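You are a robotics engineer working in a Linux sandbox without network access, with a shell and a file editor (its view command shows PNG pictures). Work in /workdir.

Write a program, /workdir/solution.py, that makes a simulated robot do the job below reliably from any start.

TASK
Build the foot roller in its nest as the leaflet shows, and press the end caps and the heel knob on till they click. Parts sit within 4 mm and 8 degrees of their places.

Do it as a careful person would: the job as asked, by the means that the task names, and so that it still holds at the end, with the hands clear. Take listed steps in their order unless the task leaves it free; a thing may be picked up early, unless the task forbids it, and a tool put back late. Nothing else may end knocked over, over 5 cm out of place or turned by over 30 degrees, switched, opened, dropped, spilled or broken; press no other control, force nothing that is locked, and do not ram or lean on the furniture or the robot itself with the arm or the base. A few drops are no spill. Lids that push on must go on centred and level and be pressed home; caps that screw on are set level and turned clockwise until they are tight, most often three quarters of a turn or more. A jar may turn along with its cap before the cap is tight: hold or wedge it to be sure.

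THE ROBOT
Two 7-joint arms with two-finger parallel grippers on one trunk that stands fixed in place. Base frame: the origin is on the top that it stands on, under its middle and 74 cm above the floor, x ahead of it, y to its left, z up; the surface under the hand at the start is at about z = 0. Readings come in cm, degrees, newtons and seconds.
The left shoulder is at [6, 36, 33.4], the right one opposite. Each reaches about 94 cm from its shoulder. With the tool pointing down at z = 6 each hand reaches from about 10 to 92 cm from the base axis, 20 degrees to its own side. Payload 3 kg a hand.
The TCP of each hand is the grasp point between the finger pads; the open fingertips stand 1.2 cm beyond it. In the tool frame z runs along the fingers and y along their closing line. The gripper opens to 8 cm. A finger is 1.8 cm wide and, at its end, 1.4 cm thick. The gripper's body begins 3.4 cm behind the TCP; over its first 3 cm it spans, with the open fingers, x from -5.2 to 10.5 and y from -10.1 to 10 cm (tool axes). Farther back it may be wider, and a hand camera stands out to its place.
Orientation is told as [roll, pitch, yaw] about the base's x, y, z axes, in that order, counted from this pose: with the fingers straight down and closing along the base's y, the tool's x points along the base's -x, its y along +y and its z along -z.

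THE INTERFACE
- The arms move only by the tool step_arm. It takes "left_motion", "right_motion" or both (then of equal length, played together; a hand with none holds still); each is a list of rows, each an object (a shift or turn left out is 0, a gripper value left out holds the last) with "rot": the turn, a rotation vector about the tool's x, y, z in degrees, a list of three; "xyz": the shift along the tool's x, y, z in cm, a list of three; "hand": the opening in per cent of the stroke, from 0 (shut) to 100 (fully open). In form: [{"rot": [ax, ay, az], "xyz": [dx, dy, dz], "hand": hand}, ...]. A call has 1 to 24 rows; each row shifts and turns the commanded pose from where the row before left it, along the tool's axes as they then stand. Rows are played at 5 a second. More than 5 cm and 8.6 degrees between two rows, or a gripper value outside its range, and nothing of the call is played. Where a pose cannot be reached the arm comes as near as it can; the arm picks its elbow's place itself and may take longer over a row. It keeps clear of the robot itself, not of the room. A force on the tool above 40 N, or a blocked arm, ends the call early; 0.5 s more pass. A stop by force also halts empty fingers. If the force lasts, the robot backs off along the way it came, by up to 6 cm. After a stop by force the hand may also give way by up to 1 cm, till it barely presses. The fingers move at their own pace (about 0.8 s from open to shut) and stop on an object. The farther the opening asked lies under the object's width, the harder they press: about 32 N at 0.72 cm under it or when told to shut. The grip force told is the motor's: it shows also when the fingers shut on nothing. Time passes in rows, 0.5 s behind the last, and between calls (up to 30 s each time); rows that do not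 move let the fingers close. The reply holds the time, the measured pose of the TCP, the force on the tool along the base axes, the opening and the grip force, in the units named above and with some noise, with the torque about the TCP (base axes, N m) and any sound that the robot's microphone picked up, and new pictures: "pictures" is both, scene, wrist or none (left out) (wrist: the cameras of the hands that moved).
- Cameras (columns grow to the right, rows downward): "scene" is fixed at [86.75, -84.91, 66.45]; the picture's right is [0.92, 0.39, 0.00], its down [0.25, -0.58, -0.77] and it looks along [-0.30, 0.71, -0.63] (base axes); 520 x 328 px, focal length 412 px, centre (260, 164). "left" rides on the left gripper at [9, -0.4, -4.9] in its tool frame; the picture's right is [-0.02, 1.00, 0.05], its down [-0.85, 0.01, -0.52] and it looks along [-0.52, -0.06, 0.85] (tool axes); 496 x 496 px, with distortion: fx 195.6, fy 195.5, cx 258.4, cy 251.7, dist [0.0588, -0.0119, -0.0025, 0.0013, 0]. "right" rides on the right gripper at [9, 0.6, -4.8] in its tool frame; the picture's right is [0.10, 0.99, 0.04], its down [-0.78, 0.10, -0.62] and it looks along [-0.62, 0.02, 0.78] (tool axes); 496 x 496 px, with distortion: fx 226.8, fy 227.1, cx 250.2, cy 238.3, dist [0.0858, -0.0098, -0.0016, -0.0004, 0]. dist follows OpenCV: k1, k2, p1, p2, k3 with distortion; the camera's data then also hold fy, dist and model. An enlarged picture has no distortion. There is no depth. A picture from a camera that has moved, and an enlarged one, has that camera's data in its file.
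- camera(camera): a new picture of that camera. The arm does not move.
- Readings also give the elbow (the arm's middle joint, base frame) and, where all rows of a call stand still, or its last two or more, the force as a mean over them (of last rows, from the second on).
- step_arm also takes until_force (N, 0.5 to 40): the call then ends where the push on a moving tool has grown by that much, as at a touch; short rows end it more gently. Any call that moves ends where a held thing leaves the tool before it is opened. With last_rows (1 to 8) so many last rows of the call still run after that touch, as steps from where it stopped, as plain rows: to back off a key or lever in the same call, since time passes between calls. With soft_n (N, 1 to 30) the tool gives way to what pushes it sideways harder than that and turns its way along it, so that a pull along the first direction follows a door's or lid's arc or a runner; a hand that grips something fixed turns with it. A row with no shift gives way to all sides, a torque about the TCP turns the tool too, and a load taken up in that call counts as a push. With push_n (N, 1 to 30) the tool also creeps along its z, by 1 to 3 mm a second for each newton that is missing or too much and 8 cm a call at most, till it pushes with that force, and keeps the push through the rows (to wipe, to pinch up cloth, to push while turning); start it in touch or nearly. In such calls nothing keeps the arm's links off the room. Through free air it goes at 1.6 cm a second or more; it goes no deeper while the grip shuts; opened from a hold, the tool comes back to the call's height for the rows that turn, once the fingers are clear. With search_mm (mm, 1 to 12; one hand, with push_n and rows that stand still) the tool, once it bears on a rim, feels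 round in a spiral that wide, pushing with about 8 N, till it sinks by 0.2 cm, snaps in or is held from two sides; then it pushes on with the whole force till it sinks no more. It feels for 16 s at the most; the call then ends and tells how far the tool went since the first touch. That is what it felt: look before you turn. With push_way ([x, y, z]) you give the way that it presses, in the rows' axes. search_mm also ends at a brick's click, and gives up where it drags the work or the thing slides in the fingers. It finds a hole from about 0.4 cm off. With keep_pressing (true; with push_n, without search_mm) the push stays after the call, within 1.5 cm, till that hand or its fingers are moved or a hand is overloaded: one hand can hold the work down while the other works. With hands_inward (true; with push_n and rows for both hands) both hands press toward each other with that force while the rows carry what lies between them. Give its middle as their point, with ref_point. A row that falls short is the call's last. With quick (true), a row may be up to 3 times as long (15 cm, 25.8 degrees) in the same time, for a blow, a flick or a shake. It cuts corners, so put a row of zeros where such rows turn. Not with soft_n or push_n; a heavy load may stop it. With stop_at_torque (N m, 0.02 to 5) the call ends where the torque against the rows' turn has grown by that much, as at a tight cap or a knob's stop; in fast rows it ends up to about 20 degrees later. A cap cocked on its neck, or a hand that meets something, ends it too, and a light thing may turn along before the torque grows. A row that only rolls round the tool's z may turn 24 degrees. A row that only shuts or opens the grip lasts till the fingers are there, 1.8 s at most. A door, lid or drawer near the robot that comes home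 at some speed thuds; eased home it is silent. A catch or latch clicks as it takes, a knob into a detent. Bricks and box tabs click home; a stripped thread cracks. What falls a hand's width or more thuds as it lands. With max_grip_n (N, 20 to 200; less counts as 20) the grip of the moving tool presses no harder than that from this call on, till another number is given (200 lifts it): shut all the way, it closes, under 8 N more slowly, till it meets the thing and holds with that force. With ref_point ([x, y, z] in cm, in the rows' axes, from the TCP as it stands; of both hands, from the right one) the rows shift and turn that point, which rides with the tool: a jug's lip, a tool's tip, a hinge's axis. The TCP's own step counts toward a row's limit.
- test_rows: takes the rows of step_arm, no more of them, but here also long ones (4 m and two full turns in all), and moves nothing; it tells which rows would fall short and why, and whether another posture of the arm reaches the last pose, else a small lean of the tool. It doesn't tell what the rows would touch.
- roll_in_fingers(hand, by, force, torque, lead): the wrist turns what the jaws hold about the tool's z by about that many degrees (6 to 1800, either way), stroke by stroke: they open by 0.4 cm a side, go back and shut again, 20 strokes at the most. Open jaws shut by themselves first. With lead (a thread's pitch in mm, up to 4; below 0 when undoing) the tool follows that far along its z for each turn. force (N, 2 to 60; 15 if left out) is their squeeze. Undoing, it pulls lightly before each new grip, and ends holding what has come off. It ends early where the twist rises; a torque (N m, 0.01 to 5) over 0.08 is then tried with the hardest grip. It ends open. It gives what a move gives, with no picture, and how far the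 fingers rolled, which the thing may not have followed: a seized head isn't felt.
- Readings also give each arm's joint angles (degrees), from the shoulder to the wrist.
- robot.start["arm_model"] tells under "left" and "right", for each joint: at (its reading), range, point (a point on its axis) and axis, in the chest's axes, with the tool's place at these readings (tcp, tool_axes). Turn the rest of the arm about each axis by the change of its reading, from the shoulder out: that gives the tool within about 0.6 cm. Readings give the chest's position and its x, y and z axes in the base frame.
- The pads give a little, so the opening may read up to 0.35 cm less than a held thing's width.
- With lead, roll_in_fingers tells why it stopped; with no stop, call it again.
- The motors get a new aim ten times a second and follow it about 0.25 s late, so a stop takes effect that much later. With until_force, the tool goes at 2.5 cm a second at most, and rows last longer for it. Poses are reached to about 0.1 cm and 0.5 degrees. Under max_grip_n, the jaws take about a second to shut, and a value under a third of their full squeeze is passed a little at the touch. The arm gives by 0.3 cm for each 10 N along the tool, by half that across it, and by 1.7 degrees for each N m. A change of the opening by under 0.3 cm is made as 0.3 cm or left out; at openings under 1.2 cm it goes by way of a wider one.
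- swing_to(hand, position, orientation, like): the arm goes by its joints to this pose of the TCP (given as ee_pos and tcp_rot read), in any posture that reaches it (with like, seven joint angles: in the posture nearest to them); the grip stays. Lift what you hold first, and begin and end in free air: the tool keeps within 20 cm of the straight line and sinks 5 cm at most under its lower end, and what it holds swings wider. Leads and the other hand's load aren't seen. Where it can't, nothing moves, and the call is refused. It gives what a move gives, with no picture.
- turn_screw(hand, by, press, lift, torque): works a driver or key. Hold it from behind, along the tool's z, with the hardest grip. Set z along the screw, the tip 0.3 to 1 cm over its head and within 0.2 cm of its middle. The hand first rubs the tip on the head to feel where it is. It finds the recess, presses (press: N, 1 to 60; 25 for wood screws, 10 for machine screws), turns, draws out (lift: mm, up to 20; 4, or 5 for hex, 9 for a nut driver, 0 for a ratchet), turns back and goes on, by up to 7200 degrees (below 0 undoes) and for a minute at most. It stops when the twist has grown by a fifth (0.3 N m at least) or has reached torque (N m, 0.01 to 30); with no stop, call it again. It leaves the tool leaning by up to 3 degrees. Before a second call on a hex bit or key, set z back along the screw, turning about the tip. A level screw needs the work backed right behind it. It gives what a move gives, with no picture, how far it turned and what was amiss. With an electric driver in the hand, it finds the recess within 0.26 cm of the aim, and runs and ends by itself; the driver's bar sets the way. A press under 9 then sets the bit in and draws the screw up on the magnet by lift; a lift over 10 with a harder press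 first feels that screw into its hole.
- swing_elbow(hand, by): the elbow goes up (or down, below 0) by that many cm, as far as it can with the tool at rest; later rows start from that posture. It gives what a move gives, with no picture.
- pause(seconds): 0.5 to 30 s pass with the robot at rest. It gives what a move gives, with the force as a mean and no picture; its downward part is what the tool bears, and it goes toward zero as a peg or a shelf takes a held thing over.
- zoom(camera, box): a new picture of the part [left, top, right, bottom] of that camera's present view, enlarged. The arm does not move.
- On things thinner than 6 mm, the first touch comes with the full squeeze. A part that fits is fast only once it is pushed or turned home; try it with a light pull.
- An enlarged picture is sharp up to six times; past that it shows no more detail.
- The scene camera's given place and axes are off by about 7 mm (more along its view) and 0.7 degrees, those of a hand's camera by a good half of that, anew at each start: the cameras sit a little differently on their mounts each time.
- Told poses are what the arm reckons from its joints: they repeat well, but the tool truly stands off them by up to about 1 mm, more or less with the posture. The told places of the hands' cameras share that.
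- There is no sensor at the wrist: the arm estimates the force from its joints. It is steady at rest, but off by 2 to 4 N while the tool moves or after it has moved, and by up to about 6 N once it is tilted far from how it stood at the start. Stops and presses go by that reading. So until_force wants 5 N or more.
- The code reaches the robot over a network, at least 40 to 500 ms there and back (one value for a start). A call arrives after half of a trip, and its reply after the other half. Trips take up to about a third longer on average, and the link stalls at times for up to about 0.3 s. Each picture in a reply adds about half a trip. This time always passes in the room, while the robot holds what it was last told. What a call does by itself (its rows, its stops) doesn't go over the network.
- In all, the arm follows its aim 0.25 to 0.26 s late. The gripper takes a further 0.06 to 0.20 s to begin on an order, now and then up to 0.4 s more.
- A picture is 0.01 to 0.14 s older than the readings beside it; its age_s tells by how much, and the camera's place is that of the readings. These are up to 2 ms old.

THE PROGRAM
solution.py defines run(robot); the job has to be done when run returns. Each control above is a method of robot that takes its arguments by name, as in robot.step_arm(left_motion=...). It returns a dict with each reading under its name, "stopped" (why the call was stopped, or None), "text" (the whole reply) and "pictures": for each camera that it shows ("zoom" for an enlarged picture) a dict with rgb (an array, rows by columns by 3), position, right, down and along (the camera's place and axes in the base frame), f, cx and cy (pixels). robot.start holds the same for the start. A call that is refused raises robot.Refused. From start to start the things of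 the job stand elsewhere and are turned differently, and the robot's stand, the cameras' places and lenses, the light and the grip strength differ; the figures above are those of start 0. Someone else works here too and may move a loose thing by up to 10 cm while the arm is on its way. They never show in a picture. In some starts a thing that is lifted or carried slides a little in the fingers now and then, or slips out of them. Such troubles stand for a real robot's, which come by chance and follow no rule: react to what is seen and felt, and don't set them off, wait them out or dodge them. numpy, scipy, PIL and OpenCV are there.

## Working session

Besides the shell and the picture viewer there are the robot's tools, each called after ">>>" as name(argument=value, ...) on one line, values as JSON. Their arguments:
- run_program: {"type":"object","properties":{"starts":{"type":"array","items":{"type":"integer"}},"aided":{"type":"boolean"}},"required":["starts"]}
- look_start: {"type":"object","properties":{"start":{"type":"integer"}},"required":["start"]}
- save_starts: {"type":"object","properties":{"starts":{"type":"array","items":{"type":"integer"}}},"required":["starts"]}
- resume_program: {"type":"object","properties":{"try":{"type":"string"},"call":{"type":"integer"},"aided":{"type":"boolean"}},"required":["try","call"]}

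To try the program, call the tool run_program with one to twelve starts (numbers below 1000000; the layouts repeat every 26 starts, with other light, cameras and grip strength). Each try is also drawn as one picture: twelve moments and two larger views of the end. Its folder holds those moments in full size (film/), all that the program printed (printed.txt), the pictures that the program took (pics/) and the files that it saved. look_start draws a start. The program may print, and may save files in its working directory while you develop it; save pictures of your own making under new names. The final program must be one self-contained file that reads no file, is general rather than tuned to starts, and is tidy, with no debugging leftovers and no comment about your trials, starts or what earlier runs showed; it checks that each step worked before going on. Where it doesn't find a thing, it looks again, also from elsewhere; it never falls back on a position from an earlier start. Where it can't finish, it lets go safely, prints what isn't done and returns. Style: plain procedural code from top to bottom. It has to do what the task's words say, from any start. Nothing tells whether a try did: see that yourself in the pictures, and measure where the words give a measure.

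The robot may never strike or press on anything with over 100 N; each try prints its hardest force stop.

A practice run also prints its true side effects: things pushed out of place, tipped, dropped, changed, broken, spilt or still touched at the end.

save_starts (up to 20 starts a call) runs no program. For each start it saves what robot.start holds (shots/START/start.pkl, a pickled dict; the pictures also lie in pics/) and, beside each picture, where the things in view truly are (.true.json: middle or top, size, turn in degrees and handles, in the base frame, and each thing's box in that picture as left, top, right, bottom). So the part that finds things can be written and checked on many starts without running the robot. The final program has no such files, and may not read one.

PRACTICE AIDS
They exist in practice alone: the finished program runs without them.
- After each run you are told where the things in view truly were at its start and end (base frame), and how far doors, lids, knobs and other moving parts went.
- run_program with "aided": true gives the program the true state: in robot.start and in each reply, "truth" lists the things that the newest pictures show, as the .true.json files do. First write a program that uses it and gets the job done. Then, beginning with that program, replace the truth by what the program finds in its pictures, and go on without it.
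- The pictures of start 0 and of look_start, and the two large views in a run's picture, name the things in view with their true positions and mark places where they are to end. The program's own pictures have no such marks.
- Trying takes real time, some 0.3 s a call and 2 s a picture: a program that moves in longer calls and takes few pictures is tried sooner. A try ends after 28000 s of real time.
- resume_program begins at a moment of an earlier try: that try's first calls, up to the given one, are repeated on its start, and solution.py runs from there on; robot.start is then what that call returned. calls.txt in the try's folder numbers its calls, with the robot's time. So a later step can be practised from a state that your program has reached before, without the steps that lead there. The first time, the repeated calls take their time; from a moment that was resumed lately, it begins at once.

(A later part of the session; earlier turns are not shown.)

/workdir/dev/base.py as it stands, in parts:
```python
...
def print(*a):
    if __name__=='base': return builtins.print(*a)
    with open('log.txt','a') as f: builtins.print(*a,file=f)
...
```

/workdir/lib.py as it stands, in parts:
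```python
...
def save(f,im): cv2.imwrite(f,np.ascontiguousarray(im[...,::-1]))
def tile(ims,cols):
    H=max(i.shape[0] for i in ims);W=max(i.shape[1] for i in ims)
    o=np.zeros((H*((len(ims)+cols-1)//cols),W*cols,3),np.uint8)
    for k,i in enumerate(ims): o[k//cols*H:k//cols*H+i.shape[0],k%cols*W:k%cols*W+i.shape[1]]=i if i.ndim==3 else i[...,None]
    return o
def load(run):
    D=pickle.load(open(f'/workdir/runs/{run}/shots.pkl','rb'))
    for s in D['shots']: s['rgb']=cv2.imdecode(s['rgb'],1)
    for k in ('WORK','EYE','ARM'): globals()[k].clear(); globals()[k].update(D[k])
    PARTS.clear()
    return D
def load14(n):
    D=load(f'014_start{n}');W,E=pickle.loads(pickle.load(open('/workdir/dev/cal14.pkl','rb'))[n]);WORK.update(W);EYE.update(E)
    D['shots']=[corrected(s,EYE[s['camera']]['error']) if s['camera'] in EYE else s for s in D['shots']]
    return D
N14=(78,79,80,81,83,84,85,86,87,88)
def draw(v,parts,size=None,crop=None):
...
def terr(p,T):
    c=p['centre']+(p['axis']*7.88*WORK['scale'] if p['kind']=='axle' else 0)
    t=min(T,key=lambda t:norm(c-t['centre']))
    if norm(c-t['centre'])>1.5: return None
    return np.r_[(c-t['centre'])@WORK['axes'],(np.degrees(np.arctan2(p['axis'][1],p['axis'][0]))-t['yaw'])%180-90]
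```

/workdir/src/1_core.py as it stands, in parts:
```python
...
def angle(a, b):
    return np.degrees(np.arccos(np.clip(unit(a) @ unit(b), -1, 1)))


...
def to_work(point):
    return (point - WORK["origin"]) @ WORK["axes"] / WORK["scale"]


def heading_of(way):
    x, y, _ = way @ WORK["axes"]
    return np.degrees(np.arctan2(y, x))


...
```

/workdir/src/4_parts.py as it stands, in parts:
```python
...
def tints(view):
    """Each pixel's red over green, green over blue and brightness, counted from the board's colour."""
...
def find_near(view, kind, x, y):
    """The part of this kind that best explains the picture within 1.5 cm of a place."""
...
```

```bash
cd /workdir && cat src/4_parts.py src/dbg.py src/e7.py lib.py dev/t_find.py
```

```text
# ---------------------------------------------------------------- finding the parts

def tints(view):
    """Each pixel's red over green, green over blue and brightness, counted from the board's colour."""
    if "tints" not in view:
        image = np.log(cv2.GaussianBlur(view["rgb"], (0, 0), 0.7) + np.float32(6))
        image = image @ np.array([[1, 0, 0], [-1, 1, 1], [0, -1, 0]], np.float32)
        bare = to_base([(x, y, 0) for x in range(-18, 11) for y in range(-35, 38) if abs(y) > 9])
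        bare = bare[in_sight(view, bare)]
        eye = EYE[view["camera"]]
        if len(bare) > 250 or "board" not in eye:
            eye["board"] = np.median(sample(image, project(view, bare)), 0)
        view["tints"] = image - eye["board"].astype(np.float32)
    return view["tints"]


def likeness(tint, kind):
    """How much pixels look like a kind of part: near 1 on the part, near 0 on the lit board."""
    red, _, light = np.moveaxis(tint, -1, 0)
    return -1.5 * red - 0.5 if kind in ("teal", "knob") else 1.5 * red.clip(0) - 0.5 * light.clip(-2, 0.3)


def ground_at(x, y):
    if abs(y) < WALL_IN and -14.2 < x < 9.1:
        return 1.017
    return 0.0 if -19.8 < x < 11.1 and -37 < y < 38.8 else TABLE_Z


def resting(kind, x, y, heading, dip=None):
    """A part that rests at a place, its axis dipping as it does by itself unless dip is given."""
    dip = {"knob": 14.0}.get(kind, 0.0) if dip is None else dip
    along, radius = np.vstack(SHAPES[kind]).T
    height = (along * np.sin(np.radians(dip)) + radius * np.cos(np.radians(dip))).max()
    return {"kind": kind, "centre": to_base([x, y, ground_at(x, y) + height + (0.2 if kind == "axle" else 0.04)]),
            "axis": WORK["axes"] @ turn(Z, heading) @ turn(Y, dip) @ X}


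def circle_round(axis):
    turns = np.linspace(0, 2 * np.pi, 40, endpoint=False)
    return np.c_[np.cos(turns), np.sin(turns)] @ basis(axis, Z).T[1:]


def outline(view, part):
    """For each piece of a part: points on its outline as the view shows it, and their outward normals."""
    circle, rims = circle_round(part["axis"]), []
    for piece in pieces(part["kind"]):
        cloud = np.vstack([part["centre"] + along * part["axis"] + radius * circle for along, radius in piece])
        pixels = project(view, cloud)
        hull = cv2.convexHull(pixels.astype(np.float32), returnPoints=False).ravel()
        hull = np.r_[hull, hull[0]]
        sides = np.diff(pixels[hull], axis=0)
        way = np.r_[0, np.cumsum(norm(sides))]
        stops = (np.arange(64) + 0.5) * way[-1] / 64
        points = np.array([np.interp(stops, way, values) for values in cloud[hull].T]).T
        rims.append((points, project(view, points), unit(sides)[np.searchsorted(way, stops) - 1, ::-1] * [1, -1]))
    shown = []
    for points, pixels, normals in rims:
        keep = in_sight(view, points)
        for other, edge, outward in rims:
            if other is not points:
                keep &= ((pixels[:, None] - edge) * outward).sum(-1).max(1) > 1
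        shown.append((points[keep], normals[keep]))
    return shown


def match_outline(view, points, normals, span, radius):
    """Where, across an outline, the colours inside it give way to those outside, and how plainly."""
    pixels = project(view, points)
    zoom = view["f"] / ((points - view["place"]) @ view["axes"][:, 2])
    span = max(span, 2 / zoom.mean())
    steps = np.linspace(-2, 2, 49) * span
    lines = pixels[:, None] + (zoom[:, None] * steps)[..., None] * normals[:, None]
    tint = sample(tints(view), lines)
    cells = tuple(np.moveaxis((tint - np.median(tint, (0, 1))) / [0.05, 0.12, 0.2] + 16, -1, 0).clip(0, 31).astype(int))
    counts = []
    for members in ((steps < 0) & (steps > -1.6 * radius), steps > 0):
        count = np.zeros((32, 32, 32), np.float32)
        np.add.at(count, cells, members / members.sum())
        counts.append(gaussian_filter(count, 0.8, truncate=2.5)[cells] + 1e-4)
    inside = counts[0] / (counts[0] + counts[1])
    fall = -gaussian_filter1d(inside, 4, axis=1, order=1, mode="nearest") * 10
    nudge = max(1.0, 0.06 * zoom.mean()) * normals[:, None]
    sharp = norm((sample(tints(view), lines + nudge) - sample(tints(view), lines - nudge)) * [2, 0.5, 1])
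    best = (fall * (0.3 + np.tanh(sharp / 0.5)) * np.exp(-0.5 * (steps / span) ** 2)).argmax(1)
    plain = (fall / 0.6).clip(0, 1) * np.tanh(sharp / 0.25)
    each = np.arange(len(points))
    return lines[each, best], zoom, plain[each, best]


def edge_strength(view, kind, points, normals, step):
    """From -1 to 1: how sharply a part's colour ends at points, going along their normals."""
    nudge = normals * max(1.0, step * view["f"] / np.mean((points - view["place"]) @ view["axes"][:, 2]))
    inner, outer = [likeness(sample(tints(view), project(view, points) + d), kind) for d in (-nudge, nudge)]
    return np.tanh((inner - outer) / 0.25)


def bore_darkness(view, part):
    """Which end of the part the camera faces, and how much darker its middle is than the rest of it."""
    end = np.sign((view["place"] - part["centre"]) @ part["axis"])
    middle = part["centre"] + end * pieces(part["kind"])[0][-1, 0] * part["axis"]
    inner, outer = [sample(tints(view), project(view, middle + radius * circle_round(part["axis"])))[:, 2]
                    for radius in (0.2, 0.68)]
    return end, np.percentile(outer, 30) - np.percentile(inner, 30)


def surface_score(view, part):
    """How well the colour, its edge, the ribs or flutes and, on a cap, the bore agree with the part's pose."""
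    kind, to_eye = part["kind"], unit(view["place"] - part["centre"])
    _, across, front = basis(part["axis"], to_eye).T
    round_, along = np.linspace(-0.7, 0.7, 30)[:, None], np.linspace(-0.1 if kind in ("cap", "axle") else -0.7, 0.7, 30)
    patch = along[:, None, None] * part["axis"] + np.sin(round_) * across + np.cos(round_) * front
    tint = sample(tints(view), project(view, part["centre"] + (0.25 if kind == "knob" else 0.48) * width_of(kind) * patch))
    points, normals = outline(view, part)[0]
    if len(points) < 12:
        return 0.0
    rims = part["centre"] + np.array([0.92, 0.98, 1.04])[:, None, None] * (points - part["centre"])
    score = np.clip(edge_strength(view, kind, rims, normals, 0.07).max(0).mean() / 0.75, 0, 1)
    score *= np.clip(np.median(likeness(tint, kind)) / 0.3, 0, 1)
    if kind not in ("knob", "axle"):
        ribs, flutes = [np.diff(tint[..., 2].mean(axis)).var() + 1e-5 for axis in (1, 0)]
        score *= 0.6 + 0.4 * (ribs if kind == "brown" else flutes) / (ribs + flutes)
        if kind == "brown":
            score *= 0.5 + 0.5 * np.tanh(ribs / 0.002)
    if kind == "cap" and abs(to_eye @ part["axis"]) > 0.4:
        end, darkness = bore_darkness(view, part)
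        score *= 0.85 + 0.15 * end * np.tanh(10 * (darkness - 0.15))
    return score


def shifted(part, axes, change):
    return dict(part, centre=part["centre"] + axes @ change[:3], axis=turn(axes @ change[3:]) @ part["axis"])


def fit_part(views, guess, axes, doubt, spans=(0.4, 0.25, 0.15, 0.12)):
    """Fits a part to its outlines, within the doubt of three shifts and three turns along axes.

    The result's score, from 0 to 1, tells how well outline and colour agree with the pictures.
    """
    change, score = np.zeros(6), 0.0
    for span in spans:
        part, matches = shifted(guess, axes, change), []
        for view in views:
            for piece, (points, normals) in zip(pieces(part["kind"]), outline(view, part)):
                if len(points) > 5:
                    held = (points - part["centre"]) @ turn(axes @ change[3:])
                    matches.append((view, held, normals, *match_outline(view, points, normals, span, piece[:, 1].max())))
        if not matches:
            return dict(guess, score=0.0)

        def misses(values):
            centre, spin = guess["centre"] + axes @ values[:3], turn(axes @ values[3:])
            return np.concatenate([((project(view, centre + held @ spin.T) - pixels) * normals).sum(1) / zoom
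                                   for view, held, normals, pixels, zoom, _ in matches])

        plain = np.concatenate([match[-1] for match in matches])
        change = robust_fit(misses, change, doubt, span / 3, 100 * plain ** 2)
        score = np.mean(plain * np.exp(-(misses(change) / 0.15) ** 2))
    part = shifted(guess, axes, change)
    return dict(part, score=score * np.mean([surface_score(view, part) for view in views]))


def fit_resting(views, guess):
    lift, tilt = {"axle": (0.35, 1.5), "knob": (0.15, 5)}.get(guess["kind"], (0.06, 1.5))
    return fit_part(views, guess, np.eye(3), [1, 1, lift, tilt, tilt, 20])


def slide(view, guess, shifts):
    """Of the guess's shifts, the one at which its colour ends most plainly along its outline."""
    points, normals = outline(view, guess)[0]
    if len(points) < 12:
        return dict(guess, score=0.0)
    score = edge_strength(view, guess["kind"], points + shifts[:, None], normals, 0.14).mean(1)
    return dict(guess, centre=guess["centre"] + shifts[score.argmax()], score=score.max())


def shaft_from(view, head):
    """The heading in which a steel shaft leads from a head, and how much of it shows."""
    ways = np.array([WORK["axes"] @ turn(Z, heading) @ X for heading in range(360)])
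    points = head + ways[:, None] * np.linspace(1.8, 15.5, 28)[:, None] * WORK["scale"]
    across = unit(np.cross(ways[:, None], points - view["place"]))
    left, middle, right = [sample(tints(view), project(view, points + d * across))[..., :2] for d in (-0.8, 0, 0.8)]
    differs = np.minimum(norm(middle - left), norm(middle - right))
    seen = in_sight(view, points)
    steel = (differs / 0.12).clip(0, 1) * (-middle.sum(-1) / 0.12).clip(0, 1) * seen
    strength = gaussian_filter1d(steel.sum(1) / (seen.sum(1) + 4), 0.7, mode="wrap")
    return strength.argmax(), strength.max()


def find_near(view, kind, x, y):
    """The part of this kind that best explains the picture within 1.5 cm of a place."""
    shifts = np.array(list(product(np.arange(-1.5, 1.6, 0.15), np.arange(-1.5, 1.6, 0.15), [0])))
    shape = "cap" if kind == "axle" else kind
    guesses = [resting(shape, x, y, heading) for heading in range(0, 180 if kind in COLOURS else 360, 30)]
    if kind != "knob" or np.hypot(x - HOLDER[0], y - HOLDER[1]) < 2:
        guesses += [resting(shape, x, y, 0, dip) for dip in (90, -90)[:1 + (kind == "cap")]]
    guesses = sorted((slide(view, guess, shifts) for guess in guesses), key=lambda part: -part["score"])
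    if kind == "axle":
        heading, strength = shaft_from(view, guesses[0]["centre"])
        guess = slide(view, resting(kind, *to_work(guesses[0]["centre"])[:2], heading), shifts / 3)
        return fit_resting([view], guess) if strength > 0.4 else dict(guess, score=0.0)
    fits = []
    for guess in guesses[:13 if kind == "knob" else 5]:
        x, y, _ = to_work(guess["centre"])
        guess = resting(kind, x, y, heading_of(guess["axis"]), 90 - angle(guess["axis"], -Z))
        fits.append(fit_resting([view], guess))
    return max(fits, key=lambda part: part["score"] - 0.04 * abs(part["axis"][2]))


def find_parts(view, kinds, middle, size):
    """Replaces what is known of the loose parts within size of middle by what the view shows."""
    def within(part):
        return (abs(to_work(part["centre"])[:2] - middle) < size).all() and in_sight(view, part["centre"][None])[0]

    PARTS[:] = [part for part in PARTS if part.get("fitted") or part["kind"] not in kinds or not within(part)]
    xs, ys = [np.arange(at - half - 3, at + half + 3, 0.2) for at, half in zip(middle, size)]
    points = to_base(np.dstack(np.meshgrid(xs, ys, [1.4], indexing="ij")))
    tint = sample(tints(view), project(view, points))
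    seen = in_sight(view, points) & (xs < 14)[:, None] & (leaflet_gap(points + Z) > 0)
    for kind in kinds:
        like, cells = likeness(tint, kind).clip(0, 1.5), width_of(kind) / 0.2
        blob = gaussian_filter(like, cells / 4) - gaussian_filter(like, cells * 0.8)
        peaks = np.argwhere((blob == cv2.dilate(blob, np.ones((9, 9)))) & (blob > 0.12) & seen)
        peaks = sorted(peaks, key=lambda peak: -blob[tuple(peak)])[:14]
        for part in sorted((find_near(view, kind, xs[i], ys[j]) for i, j in peaks), key=lambda part: -part["score"]):
            apart = [norm(part["centre"] - other["centre"]) / (width_of(kind) + width_of(other["kind"])) for other in PARTS]
            if part["score"] > SURE and min(apart, default=1) > 0.35 and within(part):
                PARTS.append(part)



import pickle, builtins, time
SHOTS=[]
def log(*a):
    with open('log.txt','a') as f: builtins.print('%6.1f'%NOW.get('t',0),*[np.round(x,2) if isinstance(x,(np.ndarray,float)) else x for x in a],file=f)
def keep(view,tag,**kw):
    SHOTS.append(dict(view,tag=tag,rgb=cv2.imencode('.png',view['rgb'])[1],**kw)); return view
def dump(robot):
    pickle.dump(dict(shots=SHOTS,truth=robot.start.get('truth'),WORK=WORK,EYE=EYE,ARM=ARM,PARTS=PARTS),open('shots.pkl','wb'))
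def run(robot):
    note(robot.start); load_arms(robot.start); load_eyes(robot.start)
    views=[keep(as_view(p,c),'start') for c,p in robot.start['pictures'].items()]
    find_board(views); find_leaflet(views)
    log('board',WORK['origin'],-heading_of(X),'leaflet',to_work(WORK['leaflet'][0]),heading_of(WORK['leaflet'][1][:,0]))
    def go(hand,q,tag):
        if q is None: log(hand,tag,'no lookout'); return False
        t=time.process_time(); ok=travel(robot,hand,q)
        log(hand,tag,ok,q.round(),'dq',float(abs(joints(hand)-q).max()),'err',pose(hand)[0]-forward(hand,q)[0],'cpu',time.process_time()-t,NOW['stopped'])
        return ok
    leans=[(-25,0),(0,25),(15,0),(0,-25),(0,0),(-20,30),(-20,-30),(25,25),(25,-25)]
    for hand in HANDS:
        for i,heading in enumerate(np.arange(6)*60+30):
            if go(hand,lookout(hand,to_base([-2.5,0,2]),[heading],leans[i%4:]+leans[:i%4],[21]),'frame'):
                keep(snap(robot,hand,to_base([-2.5,0,2]),14),'frame')
        if hand=='left':
            for tag,p,d in (('axles',[-10,20,1],24),('caps',[-4,38,1],27),('caps2',[0,35,1],17)):
                for hs in ([90,60,120,30],[-90,-60,-120,-30]):
                    if go(hand,lookout(hand,to_base(p),hs,([(0,0)] if tag=='caps2' else [])+leans,[d]),tag):
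                        keep(snap(robot,hand),tag)
                        if tag=='caps2':
                            for x in (6.3,.4,-5.5): keep(snap(robot,hand,to_base([x,35.3,1]),4),'cap')
        else:
            for hs in ([90,60,120,30],[-90,-60,-120,-30]):
                if go(hand,lookout(hand,to_base([-4,-26,1]),hs,leans,[24]),'rollers'): keep(snap(robot,hand),'rollers')
            T=[t for t in robot.start['truth'] if t['name'].endswith(' roller')]
            for t in T[::3]:
                c=np.array(t['centre'])
                if go(hand,lookout(hand,c,[-90,90],[(0,0)]+leans,[15]),'roller'): keep(snap(robot,hand,c,4),'roller',true=t)
        p,R=pose(hand); keep(snap(robot,hand,p+R[:,0],6.3),'fingers')
        for d in ([0,0,3],[0,0,0],[0,0,0],[.1,0,0],[.1,.1,0],[.1,.1,.1],[0,0,0]):
            glide(robot,hand,p+d,R); log('glide',d,pose(hand)[0]-p-d,Rotation.from_matrix(R.T@pose(hand)[1]).as_rotvec(degrees=True))
    park(robot,'right')
    log(robot.test_rows(right_motion=[{'xyz':[0,0,-140]}]))
    keep(as_view(robot.camera(camera='scene')['pictures']['scene'],'scene'),'scene')
    dump(robot)
import glob,pickle,time,sys
for f in sorted(glob.glob('/workdir/src/[0-9]_*.py')): exec(compile(open(f).read(),f,'exec'))
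np.set_printoptions(precision=2,suppress=True,linewidth=200)
def save(f,im): cv2.imwrite(f,np.ascontiguousarray(im[...,::-1]))
def tile(ims,cols):
    H=max(i.shape[0] for i in ims);W=max(i.shape[1] for i in ims)
    o=np.zeros((H*((len(ims)+cols-1)//cols),W*cols,3),np.uint8)
    for k,i in enumerate(ims): o[k//cols*H:k//cols*H+i.shape[0],k%cols*W:k%cols*W+i.shape[1]]=i if i.ndim==3 else i[...,None]
    return o
def load(run):
    D=pickle.load(open(f'/workdir/runs/{run}/shots.pkl','rb'))
    for s in D['shots']: s['rgb']=cv2.imdecode(s['rgb'],1)
    for k in ('WORK','EYE','ARM'): globals()[k].clear(); globals()[k].update(D[k])
    PARTS.clear()
    return D
def load14(n):
    D=load(f'014_start{n}');W,E=pickle.loads(pickle.load(open('/workdir/dev/cal14.pkl','rb'))[n]);WORK.update(W);EYE.update(E)
    D['shots']=[corrected(s,EYE[s['camera']]['error']) if s['camera'] in EYE else s for s in D['shots']]
    return D
N14=(78,79,80,81,83,84,85,86,87,88)
def draw(v,parts,size=None,crop=None):
    im=v['rgb'].copy();k=1;o=np.zeros(2)
    if crop is not None:
        c=project(v,crop[0]);h=crop[1]*v['f']/((crop[0]-v['place'])@v['axes'][:,2]);k=size/(2*h);o=c-h
        im=cv2.warpAffine(im,np.array([[k,0,-k*o[0]],[0,k,-k*o[1]]]),(size,size),flags=cv2.INTER_CUBIC)
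    for p in parts:
        for pts,_ in outline(v,p):
            for u in (project(v,pts)-o)*k: cv2.circle(im,tuple(np.round(u).astype(int)),0 if crop is None else 1,(255,255,0),-1)
    return im
def show(p): return '%s %s h%.0f d%.0f s%.2f'%(p['kind'],to_work(p['centre']),heading_of(p['axis']),90-angle(p['axis'],-Z),p.get('score',0))
def terr(p,T):
    c=p['centre']+(p['axis']*7.88*WORK['scale'] if p['kind']=='axle' else 0)
    t=min(T,key=lambda t:norm(c-t['centre']))
    if norm(c-t['centre'])>1.5: return None
    return np.r_[(c-t['centre'])@WORK['axes'],(np.degrees(np.arctan2(p['axis'][1],p['axis'][0]))-t['yaw'])%180-90]
exec(open('lib.py').read())
from multiprocessing import Pool
ZN={'rollers':(COLOURS,(-4,-26),(17,13)),'axles':(('axle',),(-8,20),(18,11)),'caps':(('knob','cap'),(-5,41),(18,10))}
def one(n):
    D=load14(n);out=str(n);E=[];ims=[]
    for v in D['shots']:
        if v['tag'] not in ZN: continue
        PARTS.clear();find_parts(v,*ZN[v['tag']])
        good={};s=''
        for p in PARTS:
            e=terr(p,D['truth']);f=('^' if abs(p['axis'][2])>.7 else '')
            if e is None: f+='?' if p['kind'] not in('cap','knob') or v['tag']!='caps' else ''
            else:
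                E.append((p['kind'],e))
                if abs(e[:3]).max()>.5 or abs(e[3])>12: f+='!'
            if f: s+=' %s%d'%(p['kind'][0],100*p['score'])+f; ims.append(draw(v,[p],170,(p['centre'],4)))
            else: good.setdefault(p['kind'][0],[]).append(p['score'])
        out+=' |'+''.join(' %d%s%d'%(len(g),k,100*min(g)) for k,g in good.items())+s
    return out,E,ims
R=Pool(2).map(one,N14)
for r in R: print(r[0])
for k in SHAPES:
    e=[e for r in R for kk,e in r[1] if kk==k]
    if e: print(k,np.median(e,0),np.percentile(np.abs(e),90,0))
save('v/a.png',tile([i for r in R for i in r[2]][:32],8))
```

View /workdir/start0/pics/000_scene.png

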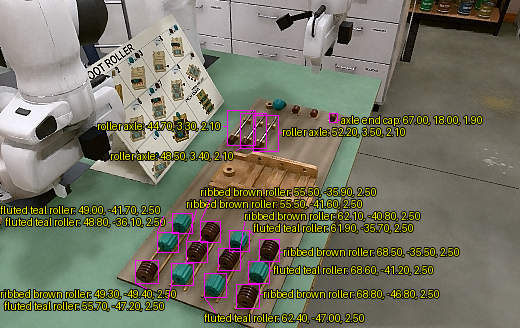

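```bash
cd /workdir && ls runs dev && ls runs/011_start4 runs/011_start4/pics | head -50 && cat mont.py && python3 -c "
import pickle
D=pickle.load(open('runs/014_start78/shots.pkl','rb'))
for t in D['truth']: print(t)
print([s['tag'] for s in D['shots']])
"
```

```text
dev:
ba.py
base.py
c1.py
cal14.pkl
cal4.pkl
coarse.pkl
e1.py
e2.py
e3.py
e4.py
e5.py
e6.py
f4.py
f4b.py
geo.py
geo4.pkl
kin.py
knob4.pkl
st4.py
t_cal.py
t_find.py

runs:
002_start5
003_start5
005_start1
006_start0
006_start1
006_start10
006_start11
006_start12
006_start2
006_start3
006_start4
006_start6
006_start7
006_start8
006_start9
007_start4
008_start4
009_start4
010_start4
011_start4
012_start4
013_start80
013_start87
014_start78
014_start79
014_start80
014_start81
014_start83
014_start84
014_start85
014_start86
014_start87
014_start88
runs/011_start4:
calls.txt
film
film.png
log.txt
pics
printed.txt
shots.pkl
solution.py

runs/011_start4/pics:
144_scene.json
144_scene.png
146_scene.json
146_scene.png
148_scene.json
148_scene.png
150_scene.json
150_scene.png
152_scene.json
152_scene.png
154_scene.json
154_scene.png
156_scene.json
156_scene.png
157_zoom.json
157_zoom.png
162_scene.json
162_scene.png
164_zoom.json
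164_zoom.png
import sys
from PIL import Image
out, cols = sys.argv[1], int(sys.argv[2])
ims=[Image.open(f).convert('RGB') for f in sys.argv[3:]]
W=max(m.size[0] for m in ims);H=max(m.size[1] for m in ims)
o=Image.new('RGB',(W*cols,H*((len(ims)+cols-1)//cols)))
for i,m in enumerate(ims): o.paste(m,((i%cols)*W,(i//cols)*H))
o.save(out)
{'name': 'ribbed brown roller', 'centre': [68.8, -46.8, 2.5], 'size': [3.4, 3.3, 2.8], 'yaw': 4.0, 'tilt': 90, 'foot_top_z': [0.8, 4.3]}
{'name': 'fluted teal roller', 'centre': [68.6, -41.2, 2.5], 'size': [3.4, 3.3, 2.8], 'yaw': 2.0, 'tilt': 90, 'foot_top_z': [0.6, 4.5]}
{'name': 'fluted teal roller', 'centre': [61.9, -35.7, 2.5], 'size': [3.4, 3.3, 2.8], 'yaw': 2.0, 'tilt': 90, 'foot_top_z': [0.6, 4.5]}
{'name': 'ribbed brown roller', 'centre': [68.5, -35.5, 2.5], 'size': [3.4, 3.3, 2.8], 'yaw': 2.0, 'tilt': 90, 'foot_top_z': [0.6, 4.5]}
{'name': 'roller axle', 'centre': [52.2, 3.5, 2.1], 'size': [2.1, 2.1, 17.3], 'yaw': -178.0, 'tilt': 90, 'foot_top_z': [0.8, 3.3]}
{'name': 'fluted teal roller', 'centre': [48.8, -36.1, 2.5], 'size': [3.4, 3.3, 2.8], 'yaw': -174.0, 'tilt': 90, 'foot_top_z': [0.8, 4.3]}
{'name': 'ribbed brown roller', 'centre': [62.1, -40.8, 2.5], 'size': [3.4, 3.3, 2.8], 'yaw': -5.0, 'tilt': 90, 'foot_top_z': [0.7, 4.3]}
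{'name': 'ribbed brown roller', 'centre': [49.3, -49.4, 2.5], 'size': [3.4, 3.3, 2.8], 'yaw': -175.0, 'tilt': 90, 'foot_top_z': [0.8, 4.3]}
{'name': 'fluted teal roller', 'centre': [55.7, -47.2, 2.5], 'size': [3.4, 3.3, 2.8], 'yaw': 2.0, 'tilt': 90, 'foot_top_z': [0.6, 4.5]}
{'name': 'roller axle', 'centre': [48.5, 3.4, 2.1], 'size': [2.1, 2.1, 17.3], 'yaw': -178.0, 'tilt': 90, 'foot_top_z': [0.8, 3.3]}
{'name': 'ribbed brown roller', 'centre': [55.5, -41.6, 2.5], 'size': [3.4, 3.3, 2.8], 'yaw': 2.0, 'tilt': 90, 'foot_top_z': [0.6, 4.5]}
{'name': 'fluted teal roller', 'centre': [62.4, -47.0, 2.5], 'size': [3.4, 3.3, 2.8], 'yaw': -178.0, 'tilt': 90, 'foot_top_z': [0.7, 4.3]}
{'name': 'fluted teal roller', 'centre': [49.0, -41.7, 2.5], 'size': [3.4, 3.3, 2.8], 'yaw': 4.0, 'tilt': 90, 'foot_top_z': [0.6, 4.4]}
{'name': 'ribbed brown roller', 'centre': [55.5, -35.9, 2.5], 'size': [3.4, 3.3, 2.8], 'yaw': -178.0, 'tilt': 90, 'foot_top_z': [0.7, 4.3]}
{'name': 'roller axle', 'centre': [44.7, 3.3, 2.1], 'size': [2.1, 2.1, 17.3], 'yaw': -178.0, 'tilt': 90, 'foot_top_z': [0.8, 3.3]}
{'name': 'axle end cap', 'centre': [67.0, 18.0, 1.9], 'size': [2.1, 2.1, 2.1], 'yaw': 2.0, 'tilt': 90, 'foot_top_z': [0.7, 3.0]}
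['start', 'start', 'start', 'frame', 'frame', 'frame', 'frame', 'frame', 'frame', 'axles', 'axles', 'caps', 'caps', 'caps2', 'cap', 'cap', 'cap', 'caps2', 'cap', 'cap', 'cap', 'fingers', 'frame', 'frame', 'frame', 'frame', 'frame', 'frame', 'rollers', 'rollers', 'roller', 'roller', 'roller', 'roller', 'fingers', 'scene']
```

```bash
cd /workdir && cat > dev/t_close.py <<'E'
exec(open('lib.py').read())
from multiprocessing import Pool
def one(n):
    D=load14(n);out=str(n);E=[];ims=[];k=0
    for v in D['shots']:
        if v['tag'] in('rollers','caps'): tints(v)
        if v['tag']=='roller':
            t=v['true'];kind='brown' if 'brown' in t['name'] else 'teal'
            x,y,_=to_work(np.array(t['centre']));t0=time.process_time()
            p=find_near(v,kind,x+.4,y-.3);e=terr(p,[t]);E.append((kind,e));out+=' %s%d %s'%(kind[0],100*p['score'],e)
        if v['tag']=='cap':
            p=find_near(v,'cap',(6.3,.4,-5.5)[k%3],35.3);k+=1
            im=draw(v,[p],130,(p['centre'],2.5));cv2.putText(im,'%d h%d d%d'%(100*p['score'],heading_of(p['axis']),90-angle(p['axis'],-Z)),(2,12),0,.4,(255,255,255));ims.append(im)
    return out,E,ims
R=Pool(2).map(one,N14)
for r in R: print(r[0])
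save('v/a.png',tile([i for r in R for i in r[2]],12))
E
rm -f v/a.png; OMP_NUM_THREADS=1 python3 dev/t_close.py
```

```text
78 b89 [ 0.02 -0.05 -0.04  0.74] b89 [-0.05 -0.09 -0.06 -0.03] b84 [-0.03  0.   -0.06  7.37] t87 [ 0.02  0.03 -0.09 -1.25]
79 b88 [-0.   -0.03  0.    0.65] b88 [-0.01 -0.06 -0.    0.51] b86 [-0.07  0.02  0.02  0.57] t86 [ 0.01  0.05 -0.03  0.25]
80 b85 [-0.01 -0.02 -0.05 -0.2 ] b89 [-0.01 -0.05 -0.05 -0.17] b88 [-0.05 -0.06 -0.05  0.29] t87 [ 0.04 -0.03 -0.09  0.91]
81 b88 [ 0.01 -0.07  0.03 -0.23] b84 [-0.   -0.07  0.04 -1.96] b88 [ 0.01 -0.06  0.03 -0.04] t86 [-0.01  0.01  0.    0.46]
83 b90 [ 0.01 -0.03  0.07  1.16] b89 [ 0.01  0.01 -0.03  2.03] b88 [ 0.08 -0.02 -0.03  0.43] t87 [ 0.01  0.01 -0.07  0.06]
84 b85 [ 0.01 -0.1  -0.05  0.21] b87 [ 0.06 -0.09 -0.06  0.2 ] b88 [ 0.03 -0.01 -0.06  0.75] t84 [-0.03 -0.01 -0.08 -2.04]
85 b80 [ 0.01 -0.08 -0.02 -3.76] b84 [ 0.04 -0.04 -0.01  0.05] b88 [ 0.01 -0.07 -0.01  0.  ] t94 [-0.01 -0.04 -0.03  0.77]
86 b82 [0.08 0.12 0.08 0.19] b84 [0.04 0.01 0.09 0.22] b89 [ 0.08 -0.06  0.07  0.19] t85 [ 0.07  0.08  0.03 -0.87]
87 b84 [ 0.05 -0.02 -0.07  2.98] b89 [-0.03 -0.04 -0.07 -0.48] b85 [-0.01  0.01 -0.07  0.72] t94 [-0.01  0.06 -0.08  0.31]
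88 b87 [-0.01 -0.07  0.03 -0.2 ] b89 [-0.07 -0.02  0.02  0.21] b82 [-0.07 -0.04  0.03 -0.13] t86 [-0.03 -0.   -0.12  0.58]
```

View /workdir/v/a.png

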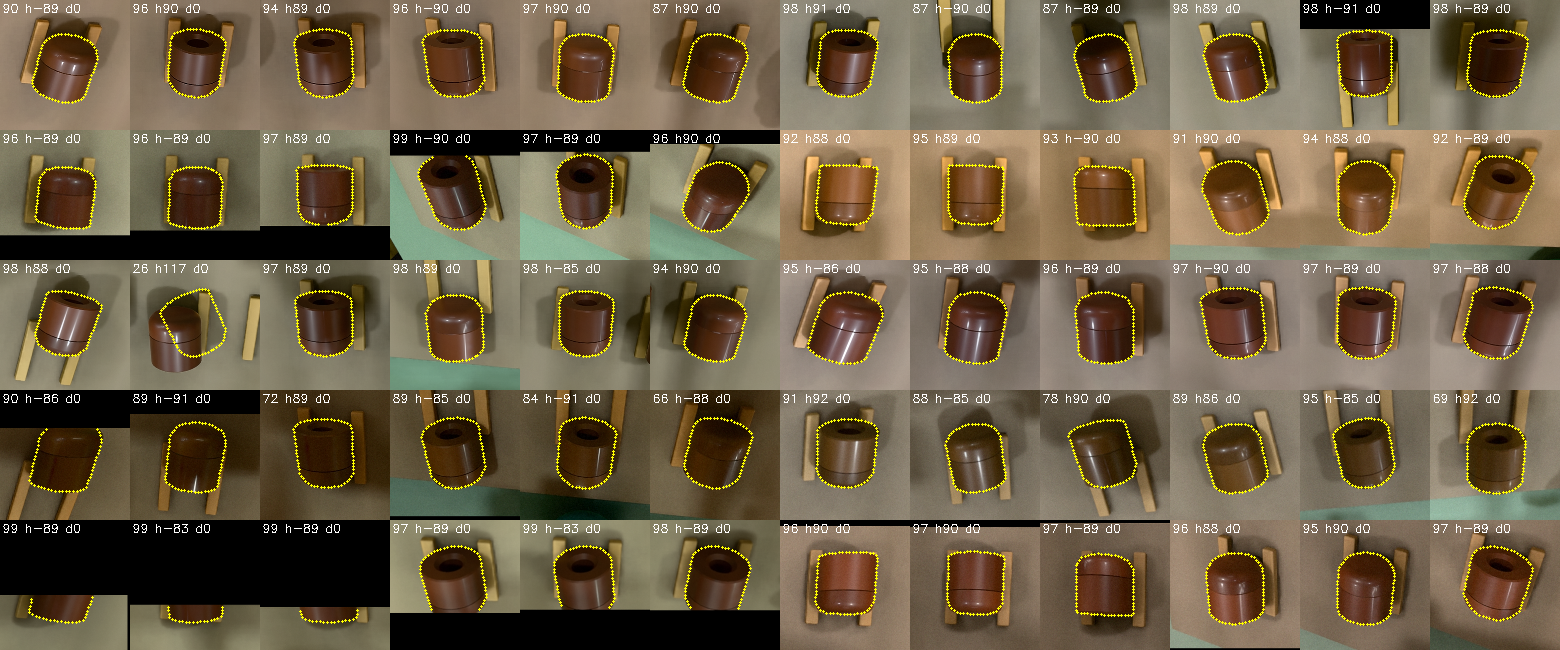

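```bash
cd /workdir && cat dev/e5.py | head -60; cat runs/011_start4/log.txt | cut -c1-260 | tail -32; sed -n 1,30p runs/014_start78/calls.txt | cut -c1-200
```

```text
def run(robot):
    upd(robot.pause(seconds=0.5)); load_arms(pickle.loads(ST))
    h='right'
    def ax(): print([(t['name'][5:],L(t['centre']).tolist(),t['yaw'],t['tilt']) for t in truth(robot) if 'axle' in t['name'] and L(t['centre'])[1]<12])
    R=B@rz(90)@R0
    for i in range(9):
        r=upd(robot.step_arm(left_motion=[{'xyz':[-.1,0,0]}]*2,right_motion=[{'xyz':[-.1,0,0]}]*2));rep(h,r,'in');ax()
        if r['stopped'] or (B.T@S['right_wrist_force'])[1]<-32: break
    print(r['text'])
    shot(robot,h,[170,260,330,420])
    move(robot,'left',W(6,11,3.1),step=.2)
    grip(robot,h,3.2);move(robot,h,W(6,-9,10));move(robot,'left',W(6,14,12));ax();move(robot,h,W(6,-1,9));shot(robot,h,[150,50,350,250])
    dump(robot)
in t 192.6 [ 5.93 -8.56  3.36] FR [ -0.4 -14.5  -0.1] FL [-3.7 21.9  5.5] w 2.07  {}
[('r axle', [5.94, 0.29, 2.85], 32.0, 90), ('end cap', [5.91, -8.41, 2.95], -151.0, 90)]
in t 194.0 [ 5.94 -8.45  3.36] FR [ -1.3 -17.4  -2.5] FL [-4.3 28.5  7.6] w 2.07  {'heard': 'snap'}
[('r axle', [5.94, 0.29, 2.85], 33.0, 90), ('end cap', [5.96, -8.33, 2.95], -151.0, 90)]
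in t 195.4 [ 5.94 -8.45  3.35] FR [  1.7 -23.1  -3.2] FL [-4.6 35.3 10.1] w 2.07  {}
[('r axle', [5.94, 0.29, 2.85], 33.0, 90), ('end cap', [5.91, -8.41, 2.95], -151.0, 90)]
in t 197.0 [ 5.94 -8.4   3.32] FR [ 1.  -1.3 -1.7] FL [-1.6  5.5  0.7] w 2.07 stopped in row 2 (left hand): the force on the tool passed its limit at 42 N (the readings {'stops so far': '1, the hardest at 42 N'}
[('r axle', [5.94, 0.29, 2.85], 33.0, 90), ('end cap', [5.96, -8.33, 2.95], -151.0, 90)]
t: 197.0
left_ee_pos: [55.92, 4.53, 3.49]
left_tcp_rot: [-0.4, 0.9, -58.1]
left_wrist_force: [-4.3, 3.8, 0.7]
left_ft_torque: [-0.24, -0.22, 0.1]
left_grip_width: 0.04
left_finger_force: 0.2
left_joint angles: [30.1, 35.7, 2.0, 116.1, -2.5, 29.2, -24.1]
left_elbow: [27.61, 23.08, 54.2]
right_ee_pos: [65.82, -11.68, 3.78]
right_tcp_rot: [0.0, 0.5, 121.5]
right_wrist_force: [1.5, -0.6, -1.7]
right_ft_torque: [0.23, 0.23, -0.1]
right_grip_width: 2.07
right_finger_force: 37.0
right_joint angles: [20.9, 41.8, 1.3, 103.7, -2.4, 34.4, -97.6]
right_elbow: [31.31, -26.09, 51.5]
left joints allow a turn about the tool's z of: [220.0, -120.0]
right joints allow a turn about the tool's z of: [90.0, -140.0]
chest position: [-0.01, -0.01, 33.41]
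chest axes: [[1.0, 0.0, 0.0], [0.0, 1.0, 0.0], [0.0, 0.0, 1.0]]
stops so far: 1, the hardest at 42 N
stopped in row 2 (left hand): the force on the tool passed its limit at 42 N (the readings are from after the stop); the commanded pose is now the measured one
[('r axle', [6.02, 0.24, 2.85], 32.0, 90), ('end cap', [5.96, -8.33, 2.85], -148.0, 90)]
1 3.0 s swing_to
2 6.3 s swing_to
3 6.5 s zoom
4 8.4 s swing_to
5 8.6 s zoom
6 11.5 s swing_to
7 11.6 s zoom
8 13.8 s swing_to
9 13.9 s zoom
10 15.6 s swing_to
11 15.7 s zoom
12 23.6 s swing_to
13 23.8 s zoom
14 28.4 s swing_to
15 28.5 s zoom
16 32.2 s swing_to
17 32.3 s zoom
18 36.2 s swing_to
19 36.4 s zoom
20 40.0 s swing_to
21 40.2 s zoom
22 44.4 s swing_to
23 44.5 s zoom
24 44.7 s zoom
25 45.0 s zoom
26 45.2 s zoom
27 50.2 s swing_to
28 50.4 s zoom
29 50.6 s zoom
30 50.9 s zoom
```

```bash
cd /workdir && ls src
grep -n "in t" runs/011_start4/log.txt | head -3 | cut -c1-200; tail -12 runs/010_start4/log.txt | cut -c1-220; cat dev/e6.py | head -30
```

```text
1_core.py
2_see.py
3_frame.py
4_parts.py
dbg.py
e7.py
1:in t 188.4 [ 5.95 -8.59  3.28] FR [-0.2 -6.4 -0.8] FL [-1.7  4.5  0.8] w 2.07  {}
3:in t 189.8 [ 5.95 -8.58  3.3 ] FR [ 0.2 -9.  -0.7] FL [-2.  11.2  2.9] w 2.07  {}
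5:in t 191.2 [ 5.96 -8.57  3.32] FR [ -0.3 -12.3  -1. ] FL [-2.6 17.5  3.8] w 2.07  {}
in t 190.1 [ 5.97 -8.49  3.31] F [ 0.4 -8.8 -0.7] w 2.07 36.0 []
in t 191.4 [ 5.95 -8.41  3.32] F [ -0.  -11.2  -0.7] w 2.07 36.9 []
in t 192.7 [ 5.94 -8.35  3.32] F [ -0.8 -12.5  -0.4] w 2.07 37.5 []
in t 194.0 [ 5.93 -8.32  3.33] F [ -1.2 -17.   -0.9] w 2.07 36.9 []
in t 195.3 [ 5.96 -8.3   3.35] F [ -0.6 -19.4  -0.9] w 2.07 37.1 []
[('r axle', [5.96, 0.51, 2.85], 33.0, 90), ('end cap', [5.93, -8.19, 2.95], -151.0, 90)]
[('r axle', [5.94, 0.29, 2.85], 32.0, 90), ('end cap', [5.91, -8.41, 2.85], -148.0, 90)]
framepush t 208.1 [ 0.04 -8.23  3.52] F [-1.6 -1.6  0.4] w 0.0 29.0 []
framepush t 209.4 [ 0.04 -8.06  3.52] F [-1.5 -2.2  0. ] w 0.0 29.0 []
framepush t 210.7 [ 0.03 -8.01  3.53] F [ 1.4 -7.  -0.7] w 0.0 29.0 []
framepush t 212.0 [ 0.05 -7.96  3.58] F [ 4.5 -9.6 -1.2] w 0.0 28.5 []
[('r axle', [5.91, 0.43, 2.85], 33.0, 90), ('end cap', [5.96, -8.33, 2.85], -150.0, 90)]
def run(robot):
    upd(robot.start); load_arms(robot.start)
    swing(robot,'left',W(0,16,22),B@rz(-90)@R0@ry(-30))
    for yaw in (0,90):
        swing(robot,'right',W(0,-14,10),B@rz(yaw)@R0);grip(robot,'right',3);shot(robot,'left',[100,150,400,450],'grip')
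    swing(robot,'right',W(0,-25,20),B@rz(0)@R0)
    for y,yaw in ((12,-150),(0,170)):
        swing(robot,'left',W(-5,y,22),B@rz(yaw)@R0);upd(robot.pause(seconds=.5));shot(robot,'left',[0,0,496,496],'leaf')
    swing(robot,'left',[25,75,35],rz(60)@R0);grip(robot,'right',8)
    for yaw in (0,90,180,135):
        if swing(robot,'right',W(-9.5,42,11)-(4*B[:,1] if yaw in (0,180) else 0),B@rz(yaw)@R0):
            upd(robot.pause(seconds=.5));c=shot(robot,'right');u=project(c,W(-9.5,42.5,1.3))[0];shot(robot,'right',[*(u-55),*(u+55)],'knob')
    shot(robot,'scene')
    dump(robot)
```

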